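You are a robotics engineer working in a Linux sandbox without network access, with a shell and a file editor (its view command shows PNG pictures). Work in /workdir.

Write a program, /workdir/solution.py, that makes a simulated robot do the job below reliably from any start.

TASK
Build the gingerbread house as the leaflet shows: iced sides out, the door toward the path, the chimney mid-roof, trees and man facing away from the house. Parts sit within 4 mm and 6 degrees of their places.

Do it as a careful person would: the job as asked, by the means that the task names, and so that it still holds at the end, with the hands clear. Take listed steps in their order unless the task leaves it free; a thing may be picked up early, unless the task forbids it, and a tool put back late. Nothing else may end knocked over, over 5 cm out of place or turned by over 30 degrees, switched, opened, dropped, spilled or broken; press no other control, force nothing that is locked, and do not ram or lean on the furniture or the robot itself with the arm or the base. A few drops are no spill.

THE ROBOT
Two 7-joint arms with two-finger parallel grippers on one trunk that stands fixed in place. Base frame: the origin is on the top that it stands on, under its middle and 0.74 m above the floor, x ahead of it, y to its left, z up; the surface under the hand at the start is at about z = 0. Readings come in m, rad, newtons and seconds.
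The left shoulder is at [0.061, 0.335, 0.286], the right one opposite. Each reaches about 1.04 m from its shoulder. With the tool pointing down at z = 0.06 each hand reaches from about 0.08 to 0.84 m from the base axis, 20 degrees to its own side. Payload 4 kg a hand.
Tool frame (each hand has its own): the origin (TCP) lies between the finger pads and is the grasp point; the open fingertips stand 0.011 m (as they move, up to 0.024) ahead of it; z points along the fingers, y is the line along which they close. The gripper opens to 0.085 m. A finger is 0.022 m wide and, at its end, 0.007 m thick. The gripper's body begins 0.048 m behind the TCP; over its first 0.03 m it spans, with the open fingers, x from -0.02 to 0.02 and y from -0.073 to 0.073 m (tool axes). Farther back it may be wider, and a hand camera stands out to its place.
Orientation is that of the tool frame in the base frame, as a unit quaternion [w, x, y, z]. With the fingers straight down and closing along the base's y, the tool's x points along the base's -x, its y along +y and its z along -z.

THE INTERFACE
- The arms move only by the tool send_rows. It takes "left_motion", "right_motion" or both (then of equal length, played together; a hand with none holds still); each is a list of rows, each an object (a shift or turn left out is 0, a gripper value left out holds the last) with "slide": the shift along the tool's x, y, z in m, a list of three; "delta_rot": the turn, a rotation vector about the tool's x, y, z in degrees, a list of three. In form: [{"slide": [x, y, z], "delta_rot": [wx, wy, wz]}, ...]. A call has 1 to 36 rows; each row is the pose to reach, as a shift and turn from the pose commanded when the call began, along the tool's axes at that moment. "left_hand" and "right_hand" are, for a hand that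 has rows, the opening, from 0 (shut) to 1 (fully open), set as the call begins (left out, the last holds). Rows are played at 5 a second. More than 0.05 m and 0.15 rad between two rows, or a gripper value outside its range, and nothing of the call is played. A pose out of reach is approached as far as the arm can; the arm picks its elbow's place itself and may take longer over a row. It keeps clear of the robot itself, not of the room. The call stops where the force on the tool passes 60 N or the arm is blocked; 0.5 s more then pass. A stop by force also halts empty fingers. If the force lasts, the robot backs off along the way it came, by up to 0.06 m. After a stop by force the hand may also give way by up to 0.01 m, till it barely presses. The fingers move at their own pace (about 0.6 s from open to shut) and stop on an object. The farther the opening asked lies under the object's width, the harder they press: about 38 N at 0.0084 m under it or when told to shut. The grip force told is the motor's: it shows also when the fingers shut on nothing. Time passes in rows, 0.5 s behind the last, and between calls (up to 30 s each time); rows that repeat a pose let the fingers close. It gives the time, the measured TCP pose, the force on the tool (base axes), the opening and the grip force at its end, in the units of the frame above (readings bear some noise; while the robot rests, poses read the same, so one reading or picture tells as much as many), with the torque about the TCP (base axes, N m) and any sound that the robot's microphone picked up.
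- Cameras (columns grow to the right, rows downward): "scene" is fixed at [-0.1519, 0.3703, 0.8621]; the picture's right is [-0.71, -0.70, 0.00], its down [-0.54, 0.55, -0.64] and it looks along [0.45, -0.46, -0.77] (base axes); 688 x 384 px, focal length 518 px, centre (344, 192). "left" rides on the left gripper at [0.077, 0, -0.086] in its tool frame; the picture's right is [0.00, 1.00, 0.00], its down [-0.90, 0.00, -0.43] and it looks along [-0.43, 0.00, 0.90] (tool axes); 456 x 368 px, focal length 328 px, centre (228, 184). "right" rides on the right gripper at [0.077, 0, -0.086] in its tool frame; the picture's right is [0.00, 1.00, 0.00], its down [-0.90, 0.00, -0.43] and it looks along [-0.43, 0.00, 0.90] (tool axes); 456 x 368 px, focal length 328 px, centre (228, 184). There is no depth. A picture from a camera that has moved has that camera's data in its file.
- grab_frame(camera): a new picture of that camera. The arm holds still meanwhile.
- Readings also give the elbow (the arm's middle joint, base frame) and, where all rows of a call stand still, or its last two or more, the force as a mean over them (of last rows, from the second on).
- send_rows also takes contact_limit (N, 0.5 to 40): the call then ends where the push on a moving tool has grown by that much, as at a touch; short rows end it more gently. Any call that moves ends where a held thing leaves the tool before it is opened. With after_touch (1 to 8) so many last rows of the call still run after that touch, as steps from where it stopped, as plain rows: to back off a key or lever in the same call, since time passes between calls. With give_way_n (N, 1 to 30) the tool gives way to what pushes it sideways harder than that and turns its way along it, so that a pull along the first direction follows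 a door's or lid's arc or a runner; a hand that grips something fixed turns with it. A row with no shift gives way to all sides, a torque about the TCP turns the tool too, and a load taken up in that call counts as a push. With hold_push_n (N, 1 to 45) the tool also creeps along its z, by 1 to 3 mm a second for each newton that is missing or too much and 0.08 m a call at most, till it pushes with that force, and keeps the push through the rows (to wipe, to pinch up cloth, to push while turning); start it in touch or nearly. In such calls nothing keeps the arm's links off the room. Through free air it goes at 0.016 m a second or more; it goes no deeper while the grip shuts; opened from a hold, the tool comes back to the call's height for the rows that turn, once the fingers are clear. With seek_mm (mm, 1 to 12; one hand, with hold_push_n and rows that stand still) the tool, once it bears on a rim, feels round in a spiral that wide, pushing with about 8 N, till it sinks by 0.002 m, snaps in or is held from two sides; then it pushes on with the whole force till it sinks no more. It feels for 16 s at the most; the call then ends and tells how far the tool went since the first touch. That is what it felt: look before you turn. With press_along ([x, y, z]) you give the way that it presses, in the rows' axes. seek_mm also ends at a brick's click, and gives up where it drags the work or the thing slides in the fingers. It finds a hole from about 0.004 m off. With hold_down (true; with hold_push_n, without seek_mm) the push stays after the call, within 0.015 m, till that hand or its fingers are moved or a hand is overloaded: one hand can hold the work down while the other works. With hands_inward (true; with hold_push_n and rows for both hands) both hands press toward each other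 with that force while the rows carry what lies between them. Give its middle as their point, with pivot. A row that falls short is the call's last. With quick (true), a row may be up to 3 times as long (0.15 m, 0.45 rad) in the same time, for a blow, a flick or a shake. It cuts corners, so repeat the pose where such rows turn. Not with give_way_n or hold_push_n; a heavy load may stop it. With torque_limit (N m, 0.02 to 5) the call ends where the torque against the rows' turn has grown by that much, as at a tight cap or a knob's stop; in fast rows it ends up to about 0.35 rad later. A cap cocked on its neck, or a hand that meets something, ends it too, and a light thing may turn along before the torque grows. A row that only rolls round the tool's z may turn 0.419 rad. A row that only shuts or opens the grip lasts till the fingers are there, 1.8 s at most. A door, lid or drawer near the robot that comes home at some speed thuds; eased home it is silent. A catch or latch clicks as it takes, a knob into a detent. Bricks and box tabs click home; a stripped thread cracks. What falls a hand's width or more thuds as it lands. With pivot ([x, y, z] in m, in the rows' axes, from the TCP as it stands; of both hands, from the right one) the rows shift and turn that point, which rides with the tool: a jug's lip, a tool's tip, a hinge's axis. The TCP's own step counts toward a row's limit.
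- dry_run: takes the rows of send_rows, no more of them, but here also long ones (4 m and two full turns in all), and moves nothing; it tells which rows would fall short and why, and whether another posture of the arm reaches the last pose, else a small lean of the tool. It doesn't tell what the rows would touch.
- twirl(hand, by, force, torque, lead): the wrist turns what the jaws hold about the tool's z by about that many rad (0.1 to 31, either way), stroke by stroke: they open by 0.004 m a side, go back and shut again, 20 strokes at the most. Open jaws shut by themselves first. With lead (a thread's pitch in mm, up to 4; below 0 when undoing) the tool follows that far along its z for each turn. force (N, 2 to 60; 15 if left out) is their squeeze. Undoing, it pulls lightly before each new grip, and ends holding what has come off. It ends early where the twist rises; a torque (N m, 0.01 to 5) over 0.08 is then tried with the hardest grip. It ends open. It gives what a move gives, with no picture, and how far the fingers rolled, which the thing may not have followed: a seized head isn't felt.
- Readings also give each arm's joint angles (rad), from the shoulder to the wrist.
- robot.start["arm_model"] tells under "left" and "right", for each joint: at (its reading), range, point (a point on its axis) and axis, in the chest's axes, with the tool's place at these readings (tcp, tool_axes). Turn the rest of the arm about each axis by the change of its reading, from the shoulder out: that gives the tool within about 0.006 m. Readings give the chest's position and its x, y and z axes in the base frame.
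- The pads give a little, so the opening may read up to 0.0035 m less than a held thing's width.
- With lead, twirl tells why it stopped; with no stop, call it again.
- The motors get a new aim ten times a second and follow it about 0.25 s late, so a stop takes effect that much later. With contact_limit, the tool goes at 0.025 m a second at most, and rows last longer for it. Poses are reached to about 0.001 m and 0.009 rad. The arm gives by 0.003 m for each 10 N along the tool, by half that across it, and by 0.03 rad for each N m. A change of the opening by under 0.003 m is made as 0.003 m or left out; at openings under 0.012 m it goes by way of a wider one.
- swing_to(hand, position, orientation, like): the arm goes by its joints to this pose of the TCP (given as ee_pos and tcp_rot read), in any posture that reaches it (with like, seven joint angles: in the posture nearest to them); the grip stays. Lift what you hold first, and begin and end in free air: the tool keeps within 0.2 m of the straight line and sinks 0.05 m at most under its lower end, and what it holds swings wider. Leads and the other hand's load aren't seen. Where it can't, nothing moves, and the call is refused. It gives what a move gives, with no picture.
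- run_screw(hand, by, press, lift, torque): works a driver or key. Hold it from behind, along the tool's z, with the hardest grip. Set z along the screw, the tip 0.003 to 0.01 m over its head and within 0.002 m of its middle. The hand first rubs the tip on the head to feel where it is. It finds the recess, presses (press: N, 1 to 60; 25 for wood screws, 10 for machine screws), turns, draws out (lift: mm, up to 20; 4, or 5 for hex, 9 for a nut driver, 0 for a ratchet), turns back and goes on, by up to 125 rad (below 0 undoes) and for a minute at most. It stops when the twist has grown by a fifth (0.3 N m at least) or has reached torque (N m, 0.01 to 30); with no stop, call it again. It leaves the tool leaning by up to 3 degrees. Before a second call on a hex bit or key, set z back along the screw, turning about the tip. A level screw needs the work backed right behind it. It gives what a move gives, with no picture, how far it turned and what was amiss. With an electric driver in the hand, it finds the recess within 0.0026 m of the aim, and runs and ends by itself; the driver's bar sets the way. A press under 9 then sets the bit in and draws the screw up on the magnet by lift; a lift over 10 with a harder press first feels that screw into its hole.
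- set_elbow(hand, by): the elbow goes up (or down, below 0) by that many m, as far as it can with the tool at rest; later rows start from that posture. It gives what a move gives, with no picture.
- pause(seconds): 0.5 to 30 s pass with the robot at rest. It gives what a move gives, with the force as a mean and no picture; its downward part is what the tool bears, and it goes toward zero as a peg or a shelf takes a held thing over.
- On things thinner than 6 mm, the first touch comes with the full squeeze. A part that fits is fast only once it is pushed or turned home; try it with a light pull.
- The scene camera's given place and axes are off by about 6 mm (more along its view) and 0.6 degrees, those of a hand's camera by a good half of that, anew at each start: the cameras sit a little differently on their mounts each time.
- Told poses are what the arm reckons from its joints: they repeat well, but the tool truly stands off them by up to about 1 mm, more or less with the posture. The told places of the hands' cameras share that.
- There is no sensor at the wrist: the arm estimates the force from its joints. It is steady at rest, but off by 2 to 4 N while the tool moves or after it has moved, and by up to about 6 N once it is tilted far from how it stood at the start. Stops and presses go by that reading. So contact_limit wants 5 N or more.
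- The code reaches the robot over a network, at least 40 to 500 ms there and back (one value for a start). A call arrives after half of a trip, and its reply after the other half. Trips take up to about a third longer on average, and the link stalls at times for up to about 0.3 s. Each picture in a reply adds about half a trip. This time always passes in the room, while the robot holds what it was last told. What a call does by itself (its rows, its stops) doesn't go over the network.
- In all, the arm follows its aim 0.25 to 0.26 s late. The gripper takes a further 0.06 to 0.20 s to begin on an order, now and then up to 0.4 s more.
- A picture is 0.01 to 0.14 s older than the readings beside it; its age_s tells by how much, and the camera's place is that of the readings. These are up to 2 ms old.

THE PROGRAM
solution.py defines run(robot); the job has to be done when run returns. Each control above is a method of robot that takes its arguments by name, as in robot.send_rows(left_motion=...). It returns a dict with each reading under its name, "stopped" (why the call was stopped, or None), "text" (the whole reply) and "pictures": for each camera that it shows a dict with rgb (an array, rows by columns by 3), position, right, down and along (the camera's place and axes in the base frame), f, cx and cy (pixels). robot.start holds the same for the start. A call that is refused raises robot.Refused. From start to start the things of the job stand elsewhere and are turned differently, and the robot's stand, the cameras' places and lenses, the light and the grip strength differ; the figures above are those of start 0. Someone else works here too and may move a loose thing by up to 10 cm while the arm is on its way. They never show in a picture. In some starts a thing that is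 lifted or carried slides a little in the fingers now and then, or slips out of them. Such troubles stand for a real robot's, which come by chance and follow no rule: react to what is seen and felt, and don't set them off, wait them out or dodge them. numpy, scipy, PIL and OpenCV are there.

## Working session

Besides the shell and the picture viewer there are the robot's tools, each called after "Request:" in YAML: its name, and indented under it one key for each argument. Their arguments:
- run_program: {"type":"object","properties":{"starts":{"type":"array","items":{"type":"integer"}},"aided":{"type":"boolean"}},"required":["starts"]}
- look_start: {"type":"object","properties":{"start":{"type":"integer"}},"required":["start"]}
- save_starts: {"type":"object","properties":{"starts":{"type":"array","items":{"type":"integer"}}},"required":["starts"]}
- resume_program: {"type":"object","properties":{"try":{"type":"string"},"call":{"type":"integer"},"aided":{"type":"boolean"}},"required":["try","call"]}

Start 0 reads:
t: 0.0
left_ee_pos: [0.4356, 0.148, 0.3345]
left_tcp_rot: [0.0, 0.001, 1.0, 0.001]
left_wrist_force: [0.0, 0.1, -0.1]
left_moment: [0.0, 0.0, -0.02]
left_gripper_width: 0.0851
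left_gripper_force: 0.0
left_joint angles: [0.147, 0.286, -0.414, 1.459, 0.115, 1.422, 2.581]
left_elbow: [0.1759, 0.319, 0.69]
right_ee_pos: [0.4779, -0.2597, 0.2635]
right_tcp_rot: [0.001, 0.001, 1.0, 0.001]
right_wrist_force: [-0.2, 0.1, -0.2]
right_moment: [0.0, -0.03, 0.0]
right_gripper_width: 0.0851
right_gripper_force: 0.1
right_joint angles: [-0.59, 0.613, -1.251, 1.599, 0.592, 1.363, 2.409]
right_elbow: [0.2509, -0.4701, 0.6338]
chest position: [0.0001, -0.0, 0.2858]
chest axes: [[1.0, -0.0002, 0.0], [0.0002, 1.0, 0.0], [0.0, 0.0, 1.0]]
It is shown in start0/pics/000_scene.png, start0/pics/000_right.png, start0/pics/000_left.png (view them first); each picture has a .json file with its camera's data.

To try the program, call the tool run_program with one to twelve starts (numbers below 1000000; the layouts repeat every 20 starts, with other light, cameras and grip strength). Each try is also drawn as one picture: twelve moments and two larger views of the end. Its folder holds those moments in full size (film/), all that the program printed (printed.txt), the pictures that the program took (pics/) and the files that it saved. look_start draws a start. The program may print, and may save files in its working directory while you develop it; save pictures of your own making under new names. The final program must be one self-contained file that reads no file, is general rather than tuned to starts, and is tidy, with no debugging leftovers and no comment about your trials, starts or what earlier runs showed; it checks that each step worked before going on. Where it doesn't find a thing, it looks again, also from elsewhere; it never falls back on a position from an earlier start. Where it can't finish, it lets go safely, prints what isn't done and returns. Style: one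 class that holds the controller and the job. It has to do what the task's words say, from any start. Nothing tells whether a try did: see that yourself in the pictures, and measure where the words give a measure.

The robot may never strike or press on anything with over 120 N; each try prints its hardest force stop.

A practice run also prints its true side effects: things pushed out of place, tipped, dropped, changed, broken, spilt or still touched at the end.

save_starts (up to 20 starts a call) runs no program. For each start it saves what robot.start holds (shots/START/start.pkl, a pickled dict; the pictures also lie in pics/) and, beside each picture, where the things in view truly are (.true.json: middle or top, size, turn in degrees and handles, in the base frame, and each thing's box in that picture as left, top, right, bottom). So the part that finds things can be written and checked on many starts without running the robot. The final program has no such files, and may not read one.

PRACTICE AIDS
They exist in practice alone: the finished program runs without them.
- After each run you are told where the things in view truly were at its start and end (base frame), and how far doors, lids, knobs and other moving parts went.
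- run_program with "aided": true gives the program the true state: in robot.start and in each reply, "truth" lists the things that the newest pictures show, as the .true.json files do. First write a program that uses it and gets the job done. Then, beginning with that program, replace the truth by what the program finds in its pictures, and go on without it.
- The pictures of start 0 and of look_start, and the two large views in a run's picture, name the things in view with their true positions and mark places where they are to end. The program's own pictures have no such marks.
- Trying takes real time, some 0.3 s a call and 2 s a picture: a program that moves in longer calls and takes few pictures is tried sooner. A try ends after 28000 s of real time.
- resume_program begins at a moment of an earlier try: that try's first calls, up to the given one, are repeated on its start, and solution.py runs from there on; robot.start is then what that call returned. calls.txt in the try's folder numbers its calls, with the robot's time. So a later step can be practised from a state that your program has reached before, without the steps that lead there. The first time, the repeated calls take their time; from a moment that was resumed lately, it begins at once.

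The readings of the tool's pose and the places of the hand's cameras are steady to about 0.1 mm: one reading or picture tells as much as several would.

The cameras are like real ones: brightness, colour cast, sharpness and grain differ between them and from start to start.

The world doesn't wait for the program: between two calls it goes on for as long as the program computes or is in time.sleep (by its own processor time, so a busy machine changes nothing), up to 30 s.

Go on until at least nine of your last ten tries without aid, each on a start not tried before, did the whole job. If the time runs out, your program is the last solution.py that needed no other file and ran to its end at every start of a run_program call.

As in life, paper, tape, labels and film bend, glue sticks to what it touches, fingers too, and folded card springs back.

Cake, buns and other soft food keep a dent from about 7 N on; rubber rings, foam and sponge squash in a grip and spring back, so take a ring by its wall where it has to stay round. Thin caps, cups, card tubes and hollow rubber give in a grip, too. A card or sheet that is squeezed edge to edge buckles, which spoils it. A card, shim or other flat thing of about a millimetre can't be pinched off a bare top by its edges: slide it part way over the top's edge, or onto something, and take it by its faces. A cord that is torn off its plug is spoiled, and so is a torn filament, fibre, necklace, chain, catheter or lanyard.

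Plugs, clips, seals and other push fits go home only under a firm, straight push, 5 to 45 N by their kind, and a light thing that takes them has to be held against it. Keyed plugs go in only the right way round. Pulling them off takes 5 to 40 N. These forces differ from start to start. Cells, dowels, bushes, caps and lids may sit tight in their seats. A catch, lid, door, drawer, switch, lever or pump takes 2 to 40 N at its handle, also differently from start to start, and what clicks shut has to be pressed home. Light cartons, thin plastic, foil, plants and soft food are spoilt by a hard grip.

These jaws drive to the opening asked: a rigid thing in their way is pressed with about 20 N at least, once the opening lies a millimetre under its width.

```bash
cd /workdir && ls -laR . | head -50 && cat start0/pics/*.json && nproc && python3 -c "import cv2, scipy, numpy; print(cv2.__version__, scipy.__version__, numpy.__version__)"; python3 --version; pip list 2>/dev/null
```

```text
.:
total 16
drwxr-xr-x  4 agent agent 4096 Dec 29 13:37 .
drwxr-xr-x 22 root  root  4096 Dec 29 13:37 ..
drwxr-xr-x  2 agent agent 4096 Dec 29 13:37 pics
drwxr-xr-x  3 agent agent 4096 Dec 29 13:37 start0

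./pics:
total 8
drwxr-xr-x 2 agent agent 4096 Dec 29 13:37 .
drwxr-xr-x 4 agent agent 4096 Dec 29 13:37 ..

./start0:
total 12
drwxr-xr-x 3 agent agent 4096 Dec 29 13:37 .
drwxr-xr-x 4 agent agent 4096 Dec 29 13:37 ..
drwxr-xr-x 2 agent agent 4096 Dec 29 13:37 pics

./start0/pics:
total 1032
drwxr-xr-x 2 agent agent   4096 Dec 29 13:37 .
drwxr-xr-x 3 agent agent   4096 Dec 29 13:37 ..
-rw-r--r-- 1 agent agent    193 Jan  1  1970 000_left.json
-rw-r--r-- 1 agent agent 255987 Jan  1  1970 000_left.png
-rw-r--r-- 1 agent agent    192 Jan  1  1970 000_right.json
-rw-r--r-- 1 agent agent 262816 Jan  1  1970 000_right.png
-rw-r--r-- 1 agent agent    200 Jan  1  1970 000_scene.json
-rw-r--r-- 1 agent agent 511248 Jan  1  1970 000_scene.png
{"position": [0.36, 0.1486, 0.421], "right": [0.0013, 1.0, 0.0005], "down": [0.9031, -0.0014, 0.4295], "along": [0.4295, -0.0001, -0.9031], "f": 327.9, "cx": 228.0, "cy": 184.0, "age_s": 0.043}{"position": [0.4013, -0.2589, 0.3505], "right": [0.0017, 1.0, 0.0008], "down": [0.9023, -0.0019, 0.431], "along": [0.431, -0.0, -0.9023], "f": 327.9, "cx": 228.0, "cy": 184.0, "age_s": 0.046}{"position": [-0.1519, 0.3703, 0.8621], "right": [-0.7148, -0.6993, 0.0], "down": [-0.5389, 0.5508, -0.6374], "along": [0.4457, -0.4556, -0.7705], "f": 518.1, "cx": 344.0, "cy": 192.0, "age_s": 0.049}2
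4.12.0 1.16.1 2.3.5
Python 3.13.15
```

View /workdir/start0/pics/000_scene.png

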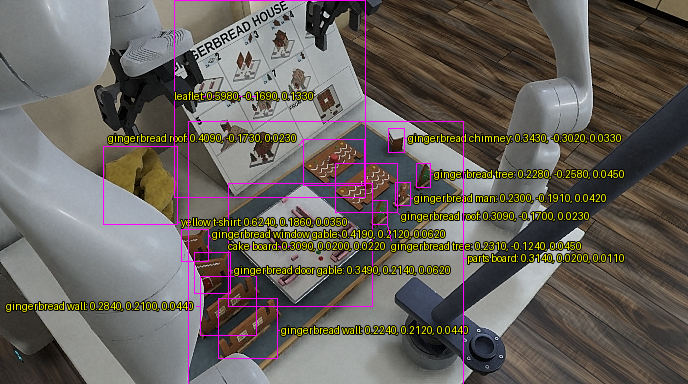

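View /workdir/start0/pics/000_right.png

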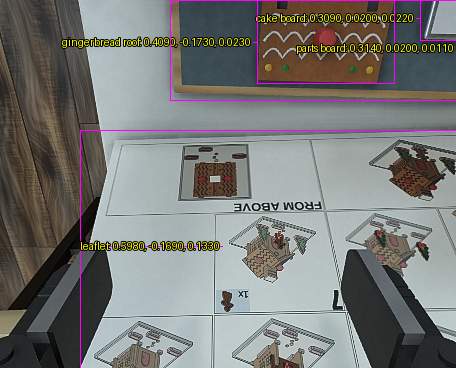

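View /workdir/start0/pics/000_left.png

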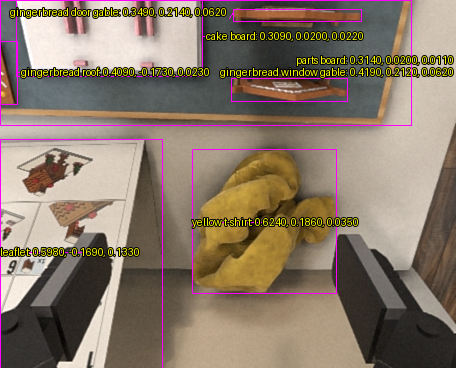

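Request:
save_starts:
  starts: [0,1,2,3,4,5,6,7,8,9,10,11,12,13,14,15,16,17,18,19]

```text
shots/0: start.pkl, pics/000_scene.true.json, pics/000_right.true.json, pics/000_left.true.json
shots/1: start.pkl, pics/000_scene.true.json, pics/000_right.true.json, pics/000_left.true.json
shots/2: start.pkl, pics/000_scene.true.json, pics/000_right.true.json, pics/000_left.true.json
shots/3: start.pkl, pics/000_scene.true.json, pics/000_right.true.json, pics/000_left.true.json
shots/4: start.pkl, pics/000_scene.true.json, pics/000_right.true.json, pics/000_left.true.json
shots/5: start.pkl, pics/000_scene.true.json, pics/000_right.true.json, pics/000_left.true.json
shots/6: start.pkl, pics/000_scene.true.json, pics/000_right.true.json, pics/000_left.true.json
shots/7: start.pkl, pics/000_scene.true.json, pics/000_right.true.json, pics/000_left.true.json
shots/8: start.pkl, pics/000_scene.true.json, pics/000_right.true.json, pics/000_left.true.json
shots/9: start.pkl, pics/000_scene.true.json, pics/000_right.true.json, pics/000_left.true.json
shots/10: start.pkl, pics/000_scene.true.json, pics/000_right.true.json, pics/000_left.true.json
shots/11: start.pkl, pics/000_scene.true.json, pics/000_right.true.json, pics/000_left.true.json
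shots/12: start.pkl, pics/000_scene.true.json, pics/000_right.true.json, pics/000_left.true.json
shots/13: start.pkl, pics/000_scene.true.json, pics/000_right.true.json, pics/000_left.true.json
shots/14: start.pkl, pics/000_scene.true.json, pics/000_right.true.json, pics/000_left.true.json
shots/15: start.pkl, pics/000_scene.true.json, pics/000_right.true.json, pics/000_left.true.json
shots/16: start.pkl, pics/000_scene.true.json, pics/000_right.true.json, pics/000_left.true.json
shots/17: start.pkl, pics/000_scene.true.json, pics/000_right.true.json, pics/000_left.true.json
shots/18: start.pkl, pics/000_scene.true.json, pics/000_right.true.json, pics/000_left.true.json
shots/19: start.pkl, pics/000_scene.true.json, pics/000_right.true.json, pics/000_left.true.json
```

```bash
cd /workdir && ls -R shots/0 && cat shots/0/pics/000_scene.true.json && python3 -c "
import pickle
d=pickle.load(open('shots/0/start.pkl','rb'))
for k,v in d.items():
    if k=='pictures':
        for c,p in v.items(): print(c,{a:(b if a!='rgb' else b.shape) for a,b in p.items()})
    else: print(k,repr(v))
"
```

```text
shots/0:
pics
start.pkl

shots/0/pics:
000_left.json
000_left.png
000_left.true.json
000_right.json
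000_right.png
000_right.true.json
000_scene.json
000_scene.png
000_scene.true.json
{"time_s": 0.0, "things": [{"name": "cake board", "centre": [0.309, 0.02, 0.022], "size": [0.2, 0.2, 0.019], "yaw": -91.0, "tilt": 0, "foot_top_z": [0.012, 0.031], "box": [228, 183, 372, 306]}, {"name": "gingerbread wall", "centre": [0.224, 0.212, 0.044], "size": [0.11, 0.006, 0.063], "yaw": -91.0, "tilt": 0, "foot_top_z": [0.012, 0.075], "box": [218, 298, 277, 358]}, {"name": "gingerbread wall", "centre": [0.284, 0.21, 0.044], "size": [0.11, 0.006, 0.063], "yaw": -91.0, "tilt": 0, "foot_top_z": [0.012, 0.075], "box": [200, 276, 256, 335]}, {"name": "gingerbread door gable", "centre": [0.349, 0.214, 0.062], "size": [0.121, 0.006, 0.1], "yaw": -91.0, "tilt": 0, "foot_top_z": [0.012, 0.112], "box": [194, 252, 230, 293]}, {"name": "gingerbread window gable", "centre": [0.419, 0.212, 0.062], "size": [0.121, 0.006, 0.1], "yaw": -91.0, "tilt": 0, "foot_top_z": [0.012, 0.112], "box": [181, 229, 208, 261]}, {"name": "gingerbread roof", "centre": [0.309, -0.17, 0.023], "size": [0.116, 0.072, 0.022], "yaw": -91.0, "tilt": 0, "foot_top_z": [0.012, 0.034], "handles": [[0.307, -0.17, 0.026]], "box": [335, 163, 397, 212]}, {"name": "gingerbread roof", "centre": [0.409, -0.173, 0.023], "size": [0.116, 0.072, 0.022], "yaw": -91.0, "tilt": 0, "foot_top_z": [0.012, 0.034], "handles": [[0.407, -0.173, 0.026]], "box": [303, 139, 364, 185]}, {"name": "gingerbread chimney", "centre": [0.343, -0.302, 0.033], "size": [0.03, 0.024, 0.042], "yaw": -28.0, "tilt": 0, "foot_top_z": [0.012, 0.054], "box": [388, 128, 404, 152]}, {"name": "gingerbread tree", "centre": [0.231, -0.124, 0.045], "size": [0.04, 0.006, 0.066], "yaw": -91.0, "tilt": 0, "foot_top_z": [0.012, 0.078], "box": [372, 200, 387, 224]}, {"name": "gingerbread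 man", "centre": [0.23, -0.191, 0.042], "size": [0.039, 0.006, 0.06], "yaw": -91.0, "tilt": 0, "foot_top_z": [0.012, 0.073], "box": [395, 182, 410, 205]}, {"name": "gingerbread tree", "centre": [0.228, -0.258, 0.045], "size": [0.04, 0.006, 0.066], "yaw": -91.0, "tilt": 0, "foot_top_z": [0.012, 0.078], "box": [416, 163, 430, 187]}, {"name": "leaflet", "centre": [0.598, -0.169, 0.133], "size": [0.42, 0.193, 0.265], "yaw": -88.0, "tilt": 0, "foot_top_z": [0.0, 0.265], "box": [174, 0, 365, 197]}, {"name": "yellow t-shirt", "centre": [0.624, 0.186, 0.035], "corners": [[0.721, 0.183, 0.031], [0.606, 0.309, 0.005], [0.509, 0.216, 0.003], [0.675, 0.1, 0.059]], "top_z": 0.103, "own_corners": [[0.648, 0.126, 0.001], [0.601, 0.177, 0.001], [0.635, 0.292, 0.001], [0.663, 0.21, 0.001]], "lies_open": 0.17, "neck": [0.645, 0.202, 0.077], "box": [103, 146, 177, 224]}, {"name": "parts board", "centre": [0.314, 0.02, 0.011], "size": [0.66, 0.3, 0.022], "yaw": -91.0, "tilt": 0, "foot_top_z": [0.0, 0.022], "box": [188, 121, 463, 384]}]}stopped None
text 't: 0.0\nleft_ee_pos: [0.4356, 0.148, 0.3345]\nleft_tcp_rot: [0.0, 0.001, 1.0, 0.001]\nleft_wrist_force: [0.0, 0.1, -0.1]\nleft_moment: [0.0, 0.0, -0.02]\nleft_gripper_width: 0.0851\nleft_gripper_force: 0.0\nleft_joint angles: [0.147, 0.286, -0.414, 1.459, 0.115, 1.422, 2.581]\nleft_elbow: [0.1759, 0.319, 0.69]\nright_ee_pos: [0.4779, -0.2597, 0.2635]\nright_tcp_rot: [0.001, 0.001, 1.0, 0.001]\nright_wrist_force: [-0.2, 0.1, -0.2]\nright_moment: [0.0, -0.03, 0.0]\nright_gripper_width: 0.0851\nright_gripper_force: 0.1\nright_joint angles: [-0.59, 0.613, -1.251, 1.599, 0.592, 1.363, 2.409]\nright_elbow: [0.2509, -0.4701, 0.6338]\nchest position: [0.0001, -0.0, 0.2858]\nchest axes: [[1.0, -0.0002, 0.0], [0.0002, 1.0, 0.0], [0.0, 0.0, 1.0]]'
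t 0.0
left_ee_pos [0.4356, 0.148, 0.3345]
left_tcp_rot [0.0, 0.001, 1.0, 0.001]
left_wrist_force [0.0, 0.1, -0.1]
left_moment [0.0, 0.0, -0.02]
left_gripper_width 0.0851
left_gripper_force 0.0
left_joint angles [0.147, 0.286, -0.414, 1.459, 0.115, 1.422, 2.581]
left_elbow [0.1759, 0.319, 0.69]
right_ee_pos [0.4779, -0.2597, 0.2635]
right_tcp_rot [0.001, 0.001, 1.0, 0.001]
right_wrist_force [-0.2, 0.1, -0.2]
right_moment [0.0, -0.03, 0.0]
right_gripper_width 0.0851
right_gripper_force 0.1
right_joint angles [-0.59, 0.613, -1.251, 1.599, 0.592, 1.363, 2.409]
right_elbow [0.2509, -0.4701, 0.6338]
chest position [0.0001, -0.0, 0.2858]
chest axes [[1.0, -0.0002, 0.0], [0.0002, 1.0, 0.0], [0.0, 0.0, 1.0]]
scene {'position': array([-0.1519,  0.3703,  0.8621]), 'right': array([-0.7148, -0.6993,  0.    ]), 'down': array([-0.5389,  0.5508, -0.6374]), 'along': array([ 0.4457, -0.4556, -0.7705]), 'f': 518.1, 'cx': 344.0, 'cy': 192.0, 'age_s': 0.049, 'rgb': (384, 688, 3)}
right {'position': array([ 0.4013, -0.2589,  0.3505]), 'right': array([1.7e-03, 1.0e+00, 8.0e-04]), 'down': array([ 0.9023, -0.0019,  0.431 ]), 'along': array([ 0.431 , -0.    , -0.9023]), 'f': 327.9, 'cx': 228.0, 'cy': 184.0, 'age_s': 0.046, 'rgb': (368, 456, 3)}
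left {'position': array([0.36  , 0.1486, 0.421 ]), 'right': array([1.3e-03, 1.0e+00, 5.0e-04]), 'down': array([ 0.9031, -0.0014,  0.4295]), 'along': array([ 4.295e-01, -1.000e-04, -9.031e-01]), 'f': 327.9, 'cx': 228.0, 'cy': 184.0, 'age_s': 0.043, 'rgb': (368, 456, 3)}
arm_model {'left': {'at': [0.14608, 0.28606, -0.41312, 1.45822, 0.11572, 1.42157, 2.58099], 'range': [[-3.05433, 3.05433], [-2.19911, 2.19911], [-3.05433, 3.05433], [0.03491, 2.53073], [-3.05433, 3.05433], [-2.04204, 2.04204], [-3.05433, 3.05433]], 'point': [[0.06, 0.33, -0.1283], [0.0608, 0.3353, 0.0], [0.1204, 0.333, 0.2019], [0.1759, 0.3189, 0.4044], [0.3471, 0.2038, 0.3741], [0.4356, 0.1479, 0.3583], [0.4356, 0.1479, 0.1908]], 'axis': [[0.0, 0.0, -1.0], [0.1456, 0.9893, 0.0], [0.2792, -0.0411, 0.9594], [0.5144, 0.85, -0.1133], [0.837, -0.5265, -0.1491], [0.5325, 0.8464, 0.0008], [0.0, 0.0009, -1.0]], 'slides': [False, False, False, False, False, False, False], 'tcp': [0.4356, 0.148, 0.0488], 'tool_axes': [[-1.0, 0.0009, 0.0], [0.0009, 1.0, 0.0009], [0.0, 0.0009, -1.0]]}, 'right': {'at': [-0.59062, 0.61261, -1.2507, 1.59855, 0.59149, 1.3638, 2.40908], 'range': [[-3.05433, 3.05433], [-2.19911, 2.19911], [-3.05433, 3.05433], [0.03491, 2.53073], [-3.05433, 3.05433], [-2.04204, 2.04204], [-3.05433, 3.05433]], 'point': [[0.06, -0.33, -0.1283], [0.057, -0.3345, 0.0], [0.1539, -0.4071, 0.1722], [0.2514, -0.47, 0.3478], [0.4003, -0.3294, 0.3088], [0.4774, -0.26, 0.2872], [0.4776, -0.2596, 0.1198]], 'axis': [[0.0, 0.0, 1.0], [0.5568, 0.8306, 0.0], [-0.4776, 0.3202, -0.8182], [-0.4699, 0.6938, 0.5458], [-0.7288, -0.6538, 0.2036], [-0.6678, 0.7444, -0.0001], [-0.0016, -0.0013, 1.0]], 'slides': [False, False, False, False, False, False, False], 'tcp': [0.4778, -0.2595, -0.0223], 'tool_axes': [[-1.0, 0.0013, -0.0016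], [0.0013, 1.0, 0.0013], [0.0016, 0.0013, -1.0]]}}
```

```bash
cd /workdir && mkdir -p dev view && cat > dev/mont.py <<'E'
import cv2, numpy as np, sys
def mont(files, cols, scale=1.0, labels=None):
    ims=[cv2.imread(f) if isinstance(f,str) else f for f in files]
    if scale!=1: ims=[cv2.resize(i,None,fx=scale,fy=scale,interpolation=cv2.INTER_CUBIC) for i in ims]
    h=max(i.shape[0] for i in ims); w=max(i.shape[1] for i in ims)
    rows=(len(ims)+cols-1)//cols
    out=np.zeros((rows*h,cols*w,3),np.uint8)
    for k,i in enumerate(ims):
        r,c=divmod(k,cols); out[r*h:r*h+i.shape[0],c*w:c*w+i.shape[1]]=i
        if labels: cv2.putText(out,str(labels[k]),(c*w+5,r*h+20),0,0.6,(0,255,0),2)
    return out
if __name__=='__main__':
    o=sys.argv[1]; cols=int(sys.argv[2]); sc=float(sys.argv[3]); fs=sys.argv[4:]
    cv2.imwrite(o,mont(fs,cols,sc,[f.split('/')[-1] if 'shots' not in f else f.split('/')[1] for f in fs]))
E
python3 dev/mont.py view/a.png 3 1 $(for i in 0 1 2 3 4 5 6 7 8 9 10 11; do echo shots/$i/pics/000_scene.png; done)
python3 dev/mont.py view/b.png 3 1 $(for i in 12 13 14 15 16 17 18 19; do echo shots/$i/pics/000_scene.png; done)
python3 - <<'E'
import json
for s in range(20):
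    th={}
    print('---',s)
    seen=set()
    for c in ['scene','left','right']:
        for t in json.load(open(f'shots/{s}/pics/000_{c}.true.json'))['things']:
            k=(t['name'],tuple(t['centre']))
            if k in seen: continue
            seen.add(k)
            print('  ',t['name'].replace('gingerbread ',''),t['centre'],t.get('size'),t.get('yaw'), end=';')
    print()
    if s>4: break
E
```

```text
--- 0
   cake board [0.309, 0.02, 0.022] [0.2, 0.2, 0.019] -91.0;   wall [0.224, 0.212, 0.044] [0.11, 0.006, 0.063] -91.0;   wall [0.284, 0.21, 0.044] [0.11, 0.006, 0.063] -91.0;   door gable [0.349, 0.214, 0.062] [0.121, 0.006, 0.1] -91.0;   window gable [0.419, 0.212, 0.062] [0.121, 0.006, 0.1] -91.0;   roof [0.309, -0.17, 0.023] [0.116, 0.072, 0.022] -91.0;   roof [0.409, -0.173, 0.023] [0.116, 0.072, 0.022] -91.0;   chimney [0.343, -0.302, 0.033] [0.03, 0.024, 0.042] -28.0;   tree [0.231, -0.124, 0.045] [0.04, 0.006, 0.066] -91.0;   man [0.23, -0.191, 0.042] [0.039, 0.006, 0.06] -91.0;   tree [0.228, -0.258, 0.045] [0.04, 0.006, 0.066] -91.0;   leaflet [0.598, -0.169, 0.133] [0.42, 0.193, 0.265] -88.0;   yellow t-shirt [0.624, 0.186, 0.035] None None;   parts board [0.314, 0.02, 0.011] [0.66, 0.3, 0.022] -91.0;
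--- 1
   cake board [0.299, 0.028, 0.022] [0.2, 0.2, 0.019] -93.0;   wall [0.22, 0.223, 0.044] [0.11, 0.006, 0.063] -93.0;   wall [0.28, 0.219, 0.044] [0.11, 0.006, 0.063] -93.0;   door gable [0.345, 0.22, 0.062] [0.121, 0.006, 0.1] -93.0;   window gable [0.415, 0.216, 0.062] [0.121, 0.006, 0.1] -93.0;   roof [0.282, -0.151, 0.023] [0.116, 0.072, 0.022] 107.0;   roof [0.392, -0.168, 0.023] [0.116, 0.072, 0.022] -93.0;   chimney [0.398, -0.294, 0.033] [0.03, 0.024, 0.042] 57.0;   tree [0.216, -0.112, 0.045] [0.04, 0.006, 0.066] -93.0;   man [0.212, -0.179, 0.042] [0.039, 0.006, 0.06] -93.0;   tree [0.208, -0.247, 0.045] [0.04, 0.006, 0.066] -93.0;   leaflet [0.602, -0.139, 0.133] [0.42, 0.193, 0.265] -92.0;   yellow t-shirt [0.624, 0.186, 0.035] None None;   parts board [0.304, 0.028, 0.011] [0.66, 0.3, 0.022] -93.0;
--- 2
   cake board [0.335, 0.015, 0.022] [0.2, 0.2, 0.019] 178.0;   wall [0.233, 0.214, 0.044] [0.11, 0.006, 0.063] -91.0;   wall [0.293, 0.213, 0.044] [0.11, 0.006, 0.063] -91.0;   door gable [0.358, 0.218, 0.062] [0.121, 0.006, 0.1] -91.0;   window gable [0.428, 0.217, 0.062] [0.121, 0.006, 0.1] -91.0;   roof [0.323, -0.167, 0.023] [0.116, 0.072, 0.022] -91.0;   roof [0.423, -0.168, 0.023] [0.116, 0.072, 0.022] -91.0;   chimney [0.286, -0.302, 0.033] [0.03, 0.024, 0.042] 169.0;   tree [0.245, -0.121, 0.045] [0.04, 0.006, 0.066] -91.0;   man [0.244, -0.188, 0.042] [0.039, 0.006, 0.06] -91.0;   tree [0.243, -0.256, 0.045] [0.04, 0.006, 0.066] -91.0;   leaflet [0.6, -0.175, 0.133] [0.42, 0.193, 0.265] -90.0;   yellow t-shirt [0.624, 0.186, 0.035] None None;   parts board [0.326, 0.023, 0.011] [0.66, 0.3, 0.022] -91.0;
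--- 3
   cake board [0.326, 0.035, 0.022] [0.2, 0.2, 0.019] -91.0;   wall [0.241, 0.227, 0.044] [0.11, 0.006, 0.063] -91.0;   wall [0.301, 0.225, 0.044] [0.11, 0.006, 0.063] -91.0;   door gable [0.366, 0.229, 0.062] [0.121, 0.006, 0.1] -91.0;   window gable [0.436, 0.227, 0.062] [0.121, 0.006, 0.1] -91.0;   roof [0.325, -0.155, 0.023] [0.116, 0.072, 0.022] -91.0;   roof [0.425, -0.158, 0.023] [0.116, 0.072, 0.022] -91.0;   chimney [0.308, -0.272, 0.033] [0.03, 0.024, 0.042] -1.0;   tree [0.248, -0.108, 0.045] [0.04, 0.006, 0.066] -91.0;   man [0.246, -0.175, 0.042] [0.039, 0.006, 0.06] -91.0;   tree [0.244, -0.243, 0.045] [0.04, 0.006, 0.066] -91.0;   leaflet [0.6, -0.175, 0.133] [0.42, 0.193, 0.265] -90.0;   yellow t-shirt [0.624, 0.186, 0.035] None None;   parts board [0.331, 0.035, 0.011] [0.66, 0.3, 0.022] -91.0;
--- 4
   cake board [0.322, 0.021, 0.022] [0.2, 0.2, 0.019] -89.0;   wall [0.23, 0.21, 0.044] [0.11, 0.006, 0.063] -89.0;   wall [0.29, 0.211, 0.044] [0.11, 0.006, 0.063] -89.0;   door gable [0.355, 0.217, 0.062] [0.121, 0.006, 0.1] -89.0;   window gable [0.425, 0.218, 0.062] [0.121, 0.006, 0.1] -89.0;   roof [0.329, -0.169, 0.023] [0.116, 0.072, 0.022] -89.0;   roof [0.429, -0.167, 0.023] [0.116, 0.072, 0.022] -89.0;   chimney [0.282, -0.337, 0.015] [0.03, 0.024, 0.042] 90.0;   tree [0.25, -0.125, 0.045] [0.04, 0.006, 0.066] -89.0;   man [0.251, -0.192, 0.042] [0.039, 0.006, 0.06] -89.0;   tree [0.252, -0.26, 0.045] [0.04, 0.006, 0.066] -89.0;   leaflet [0.6, -0.175, 0.133] [0.42, 0.193, 0.265] -90.0;   yellow t-shirt [0.624, 0.186, 0.035] None None;   parts board [0.327, 0.021, 0.011] [0.66, 0.3, 0.022] -89.0;
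--- 5
   cake board [0.326, 0.006, 0.022] [0.2, 0.2, 0.019] -91.0;   wall [0.24, 0.197, 0.044] [0.11, 0.006, 0.063] -91.0;   wall [0.3, 0.196, 0.044] [0.11, 0.006, 0.063] -91.0;   door gable [0.365, 0.2, 0.062] [0.121, 0.006, 0.1] -91.0;   window gable [0.435, 0.198, 0.062] [0.121, 0.006, 0.1] -91.0;   roof [0.326, -0.185, 0.023] [0.116, 0.072, 0.022] -91.0;   roof [0.426, -0.187, 0.023] [0.116, 0.072, 0.022] -91.0;   chimney [0.284, -0.305, 0.033] [0.03, 0.024, 0.042] 61.0;   tree [0.248, -0.138, 0.045] [0.04, 0.006, 0.066] -91.0;   man [0.247, -0.205, 0.042] [0.039, 0.006, 0.06] -91.0;   tree [0.246, -0.273, 0.045] [0.04, 0.006, 0.066] -91.0;   yellow t-shirt [0.624, 0.186, 0.035] None None;   leaflet [0.6, -0.175, 0.133] [0.42, 0.193, 0.265] -90.0;   parts board [0.331, 0.005, 0.011] [0.66, 0.3, 0.022] -91.0;
```

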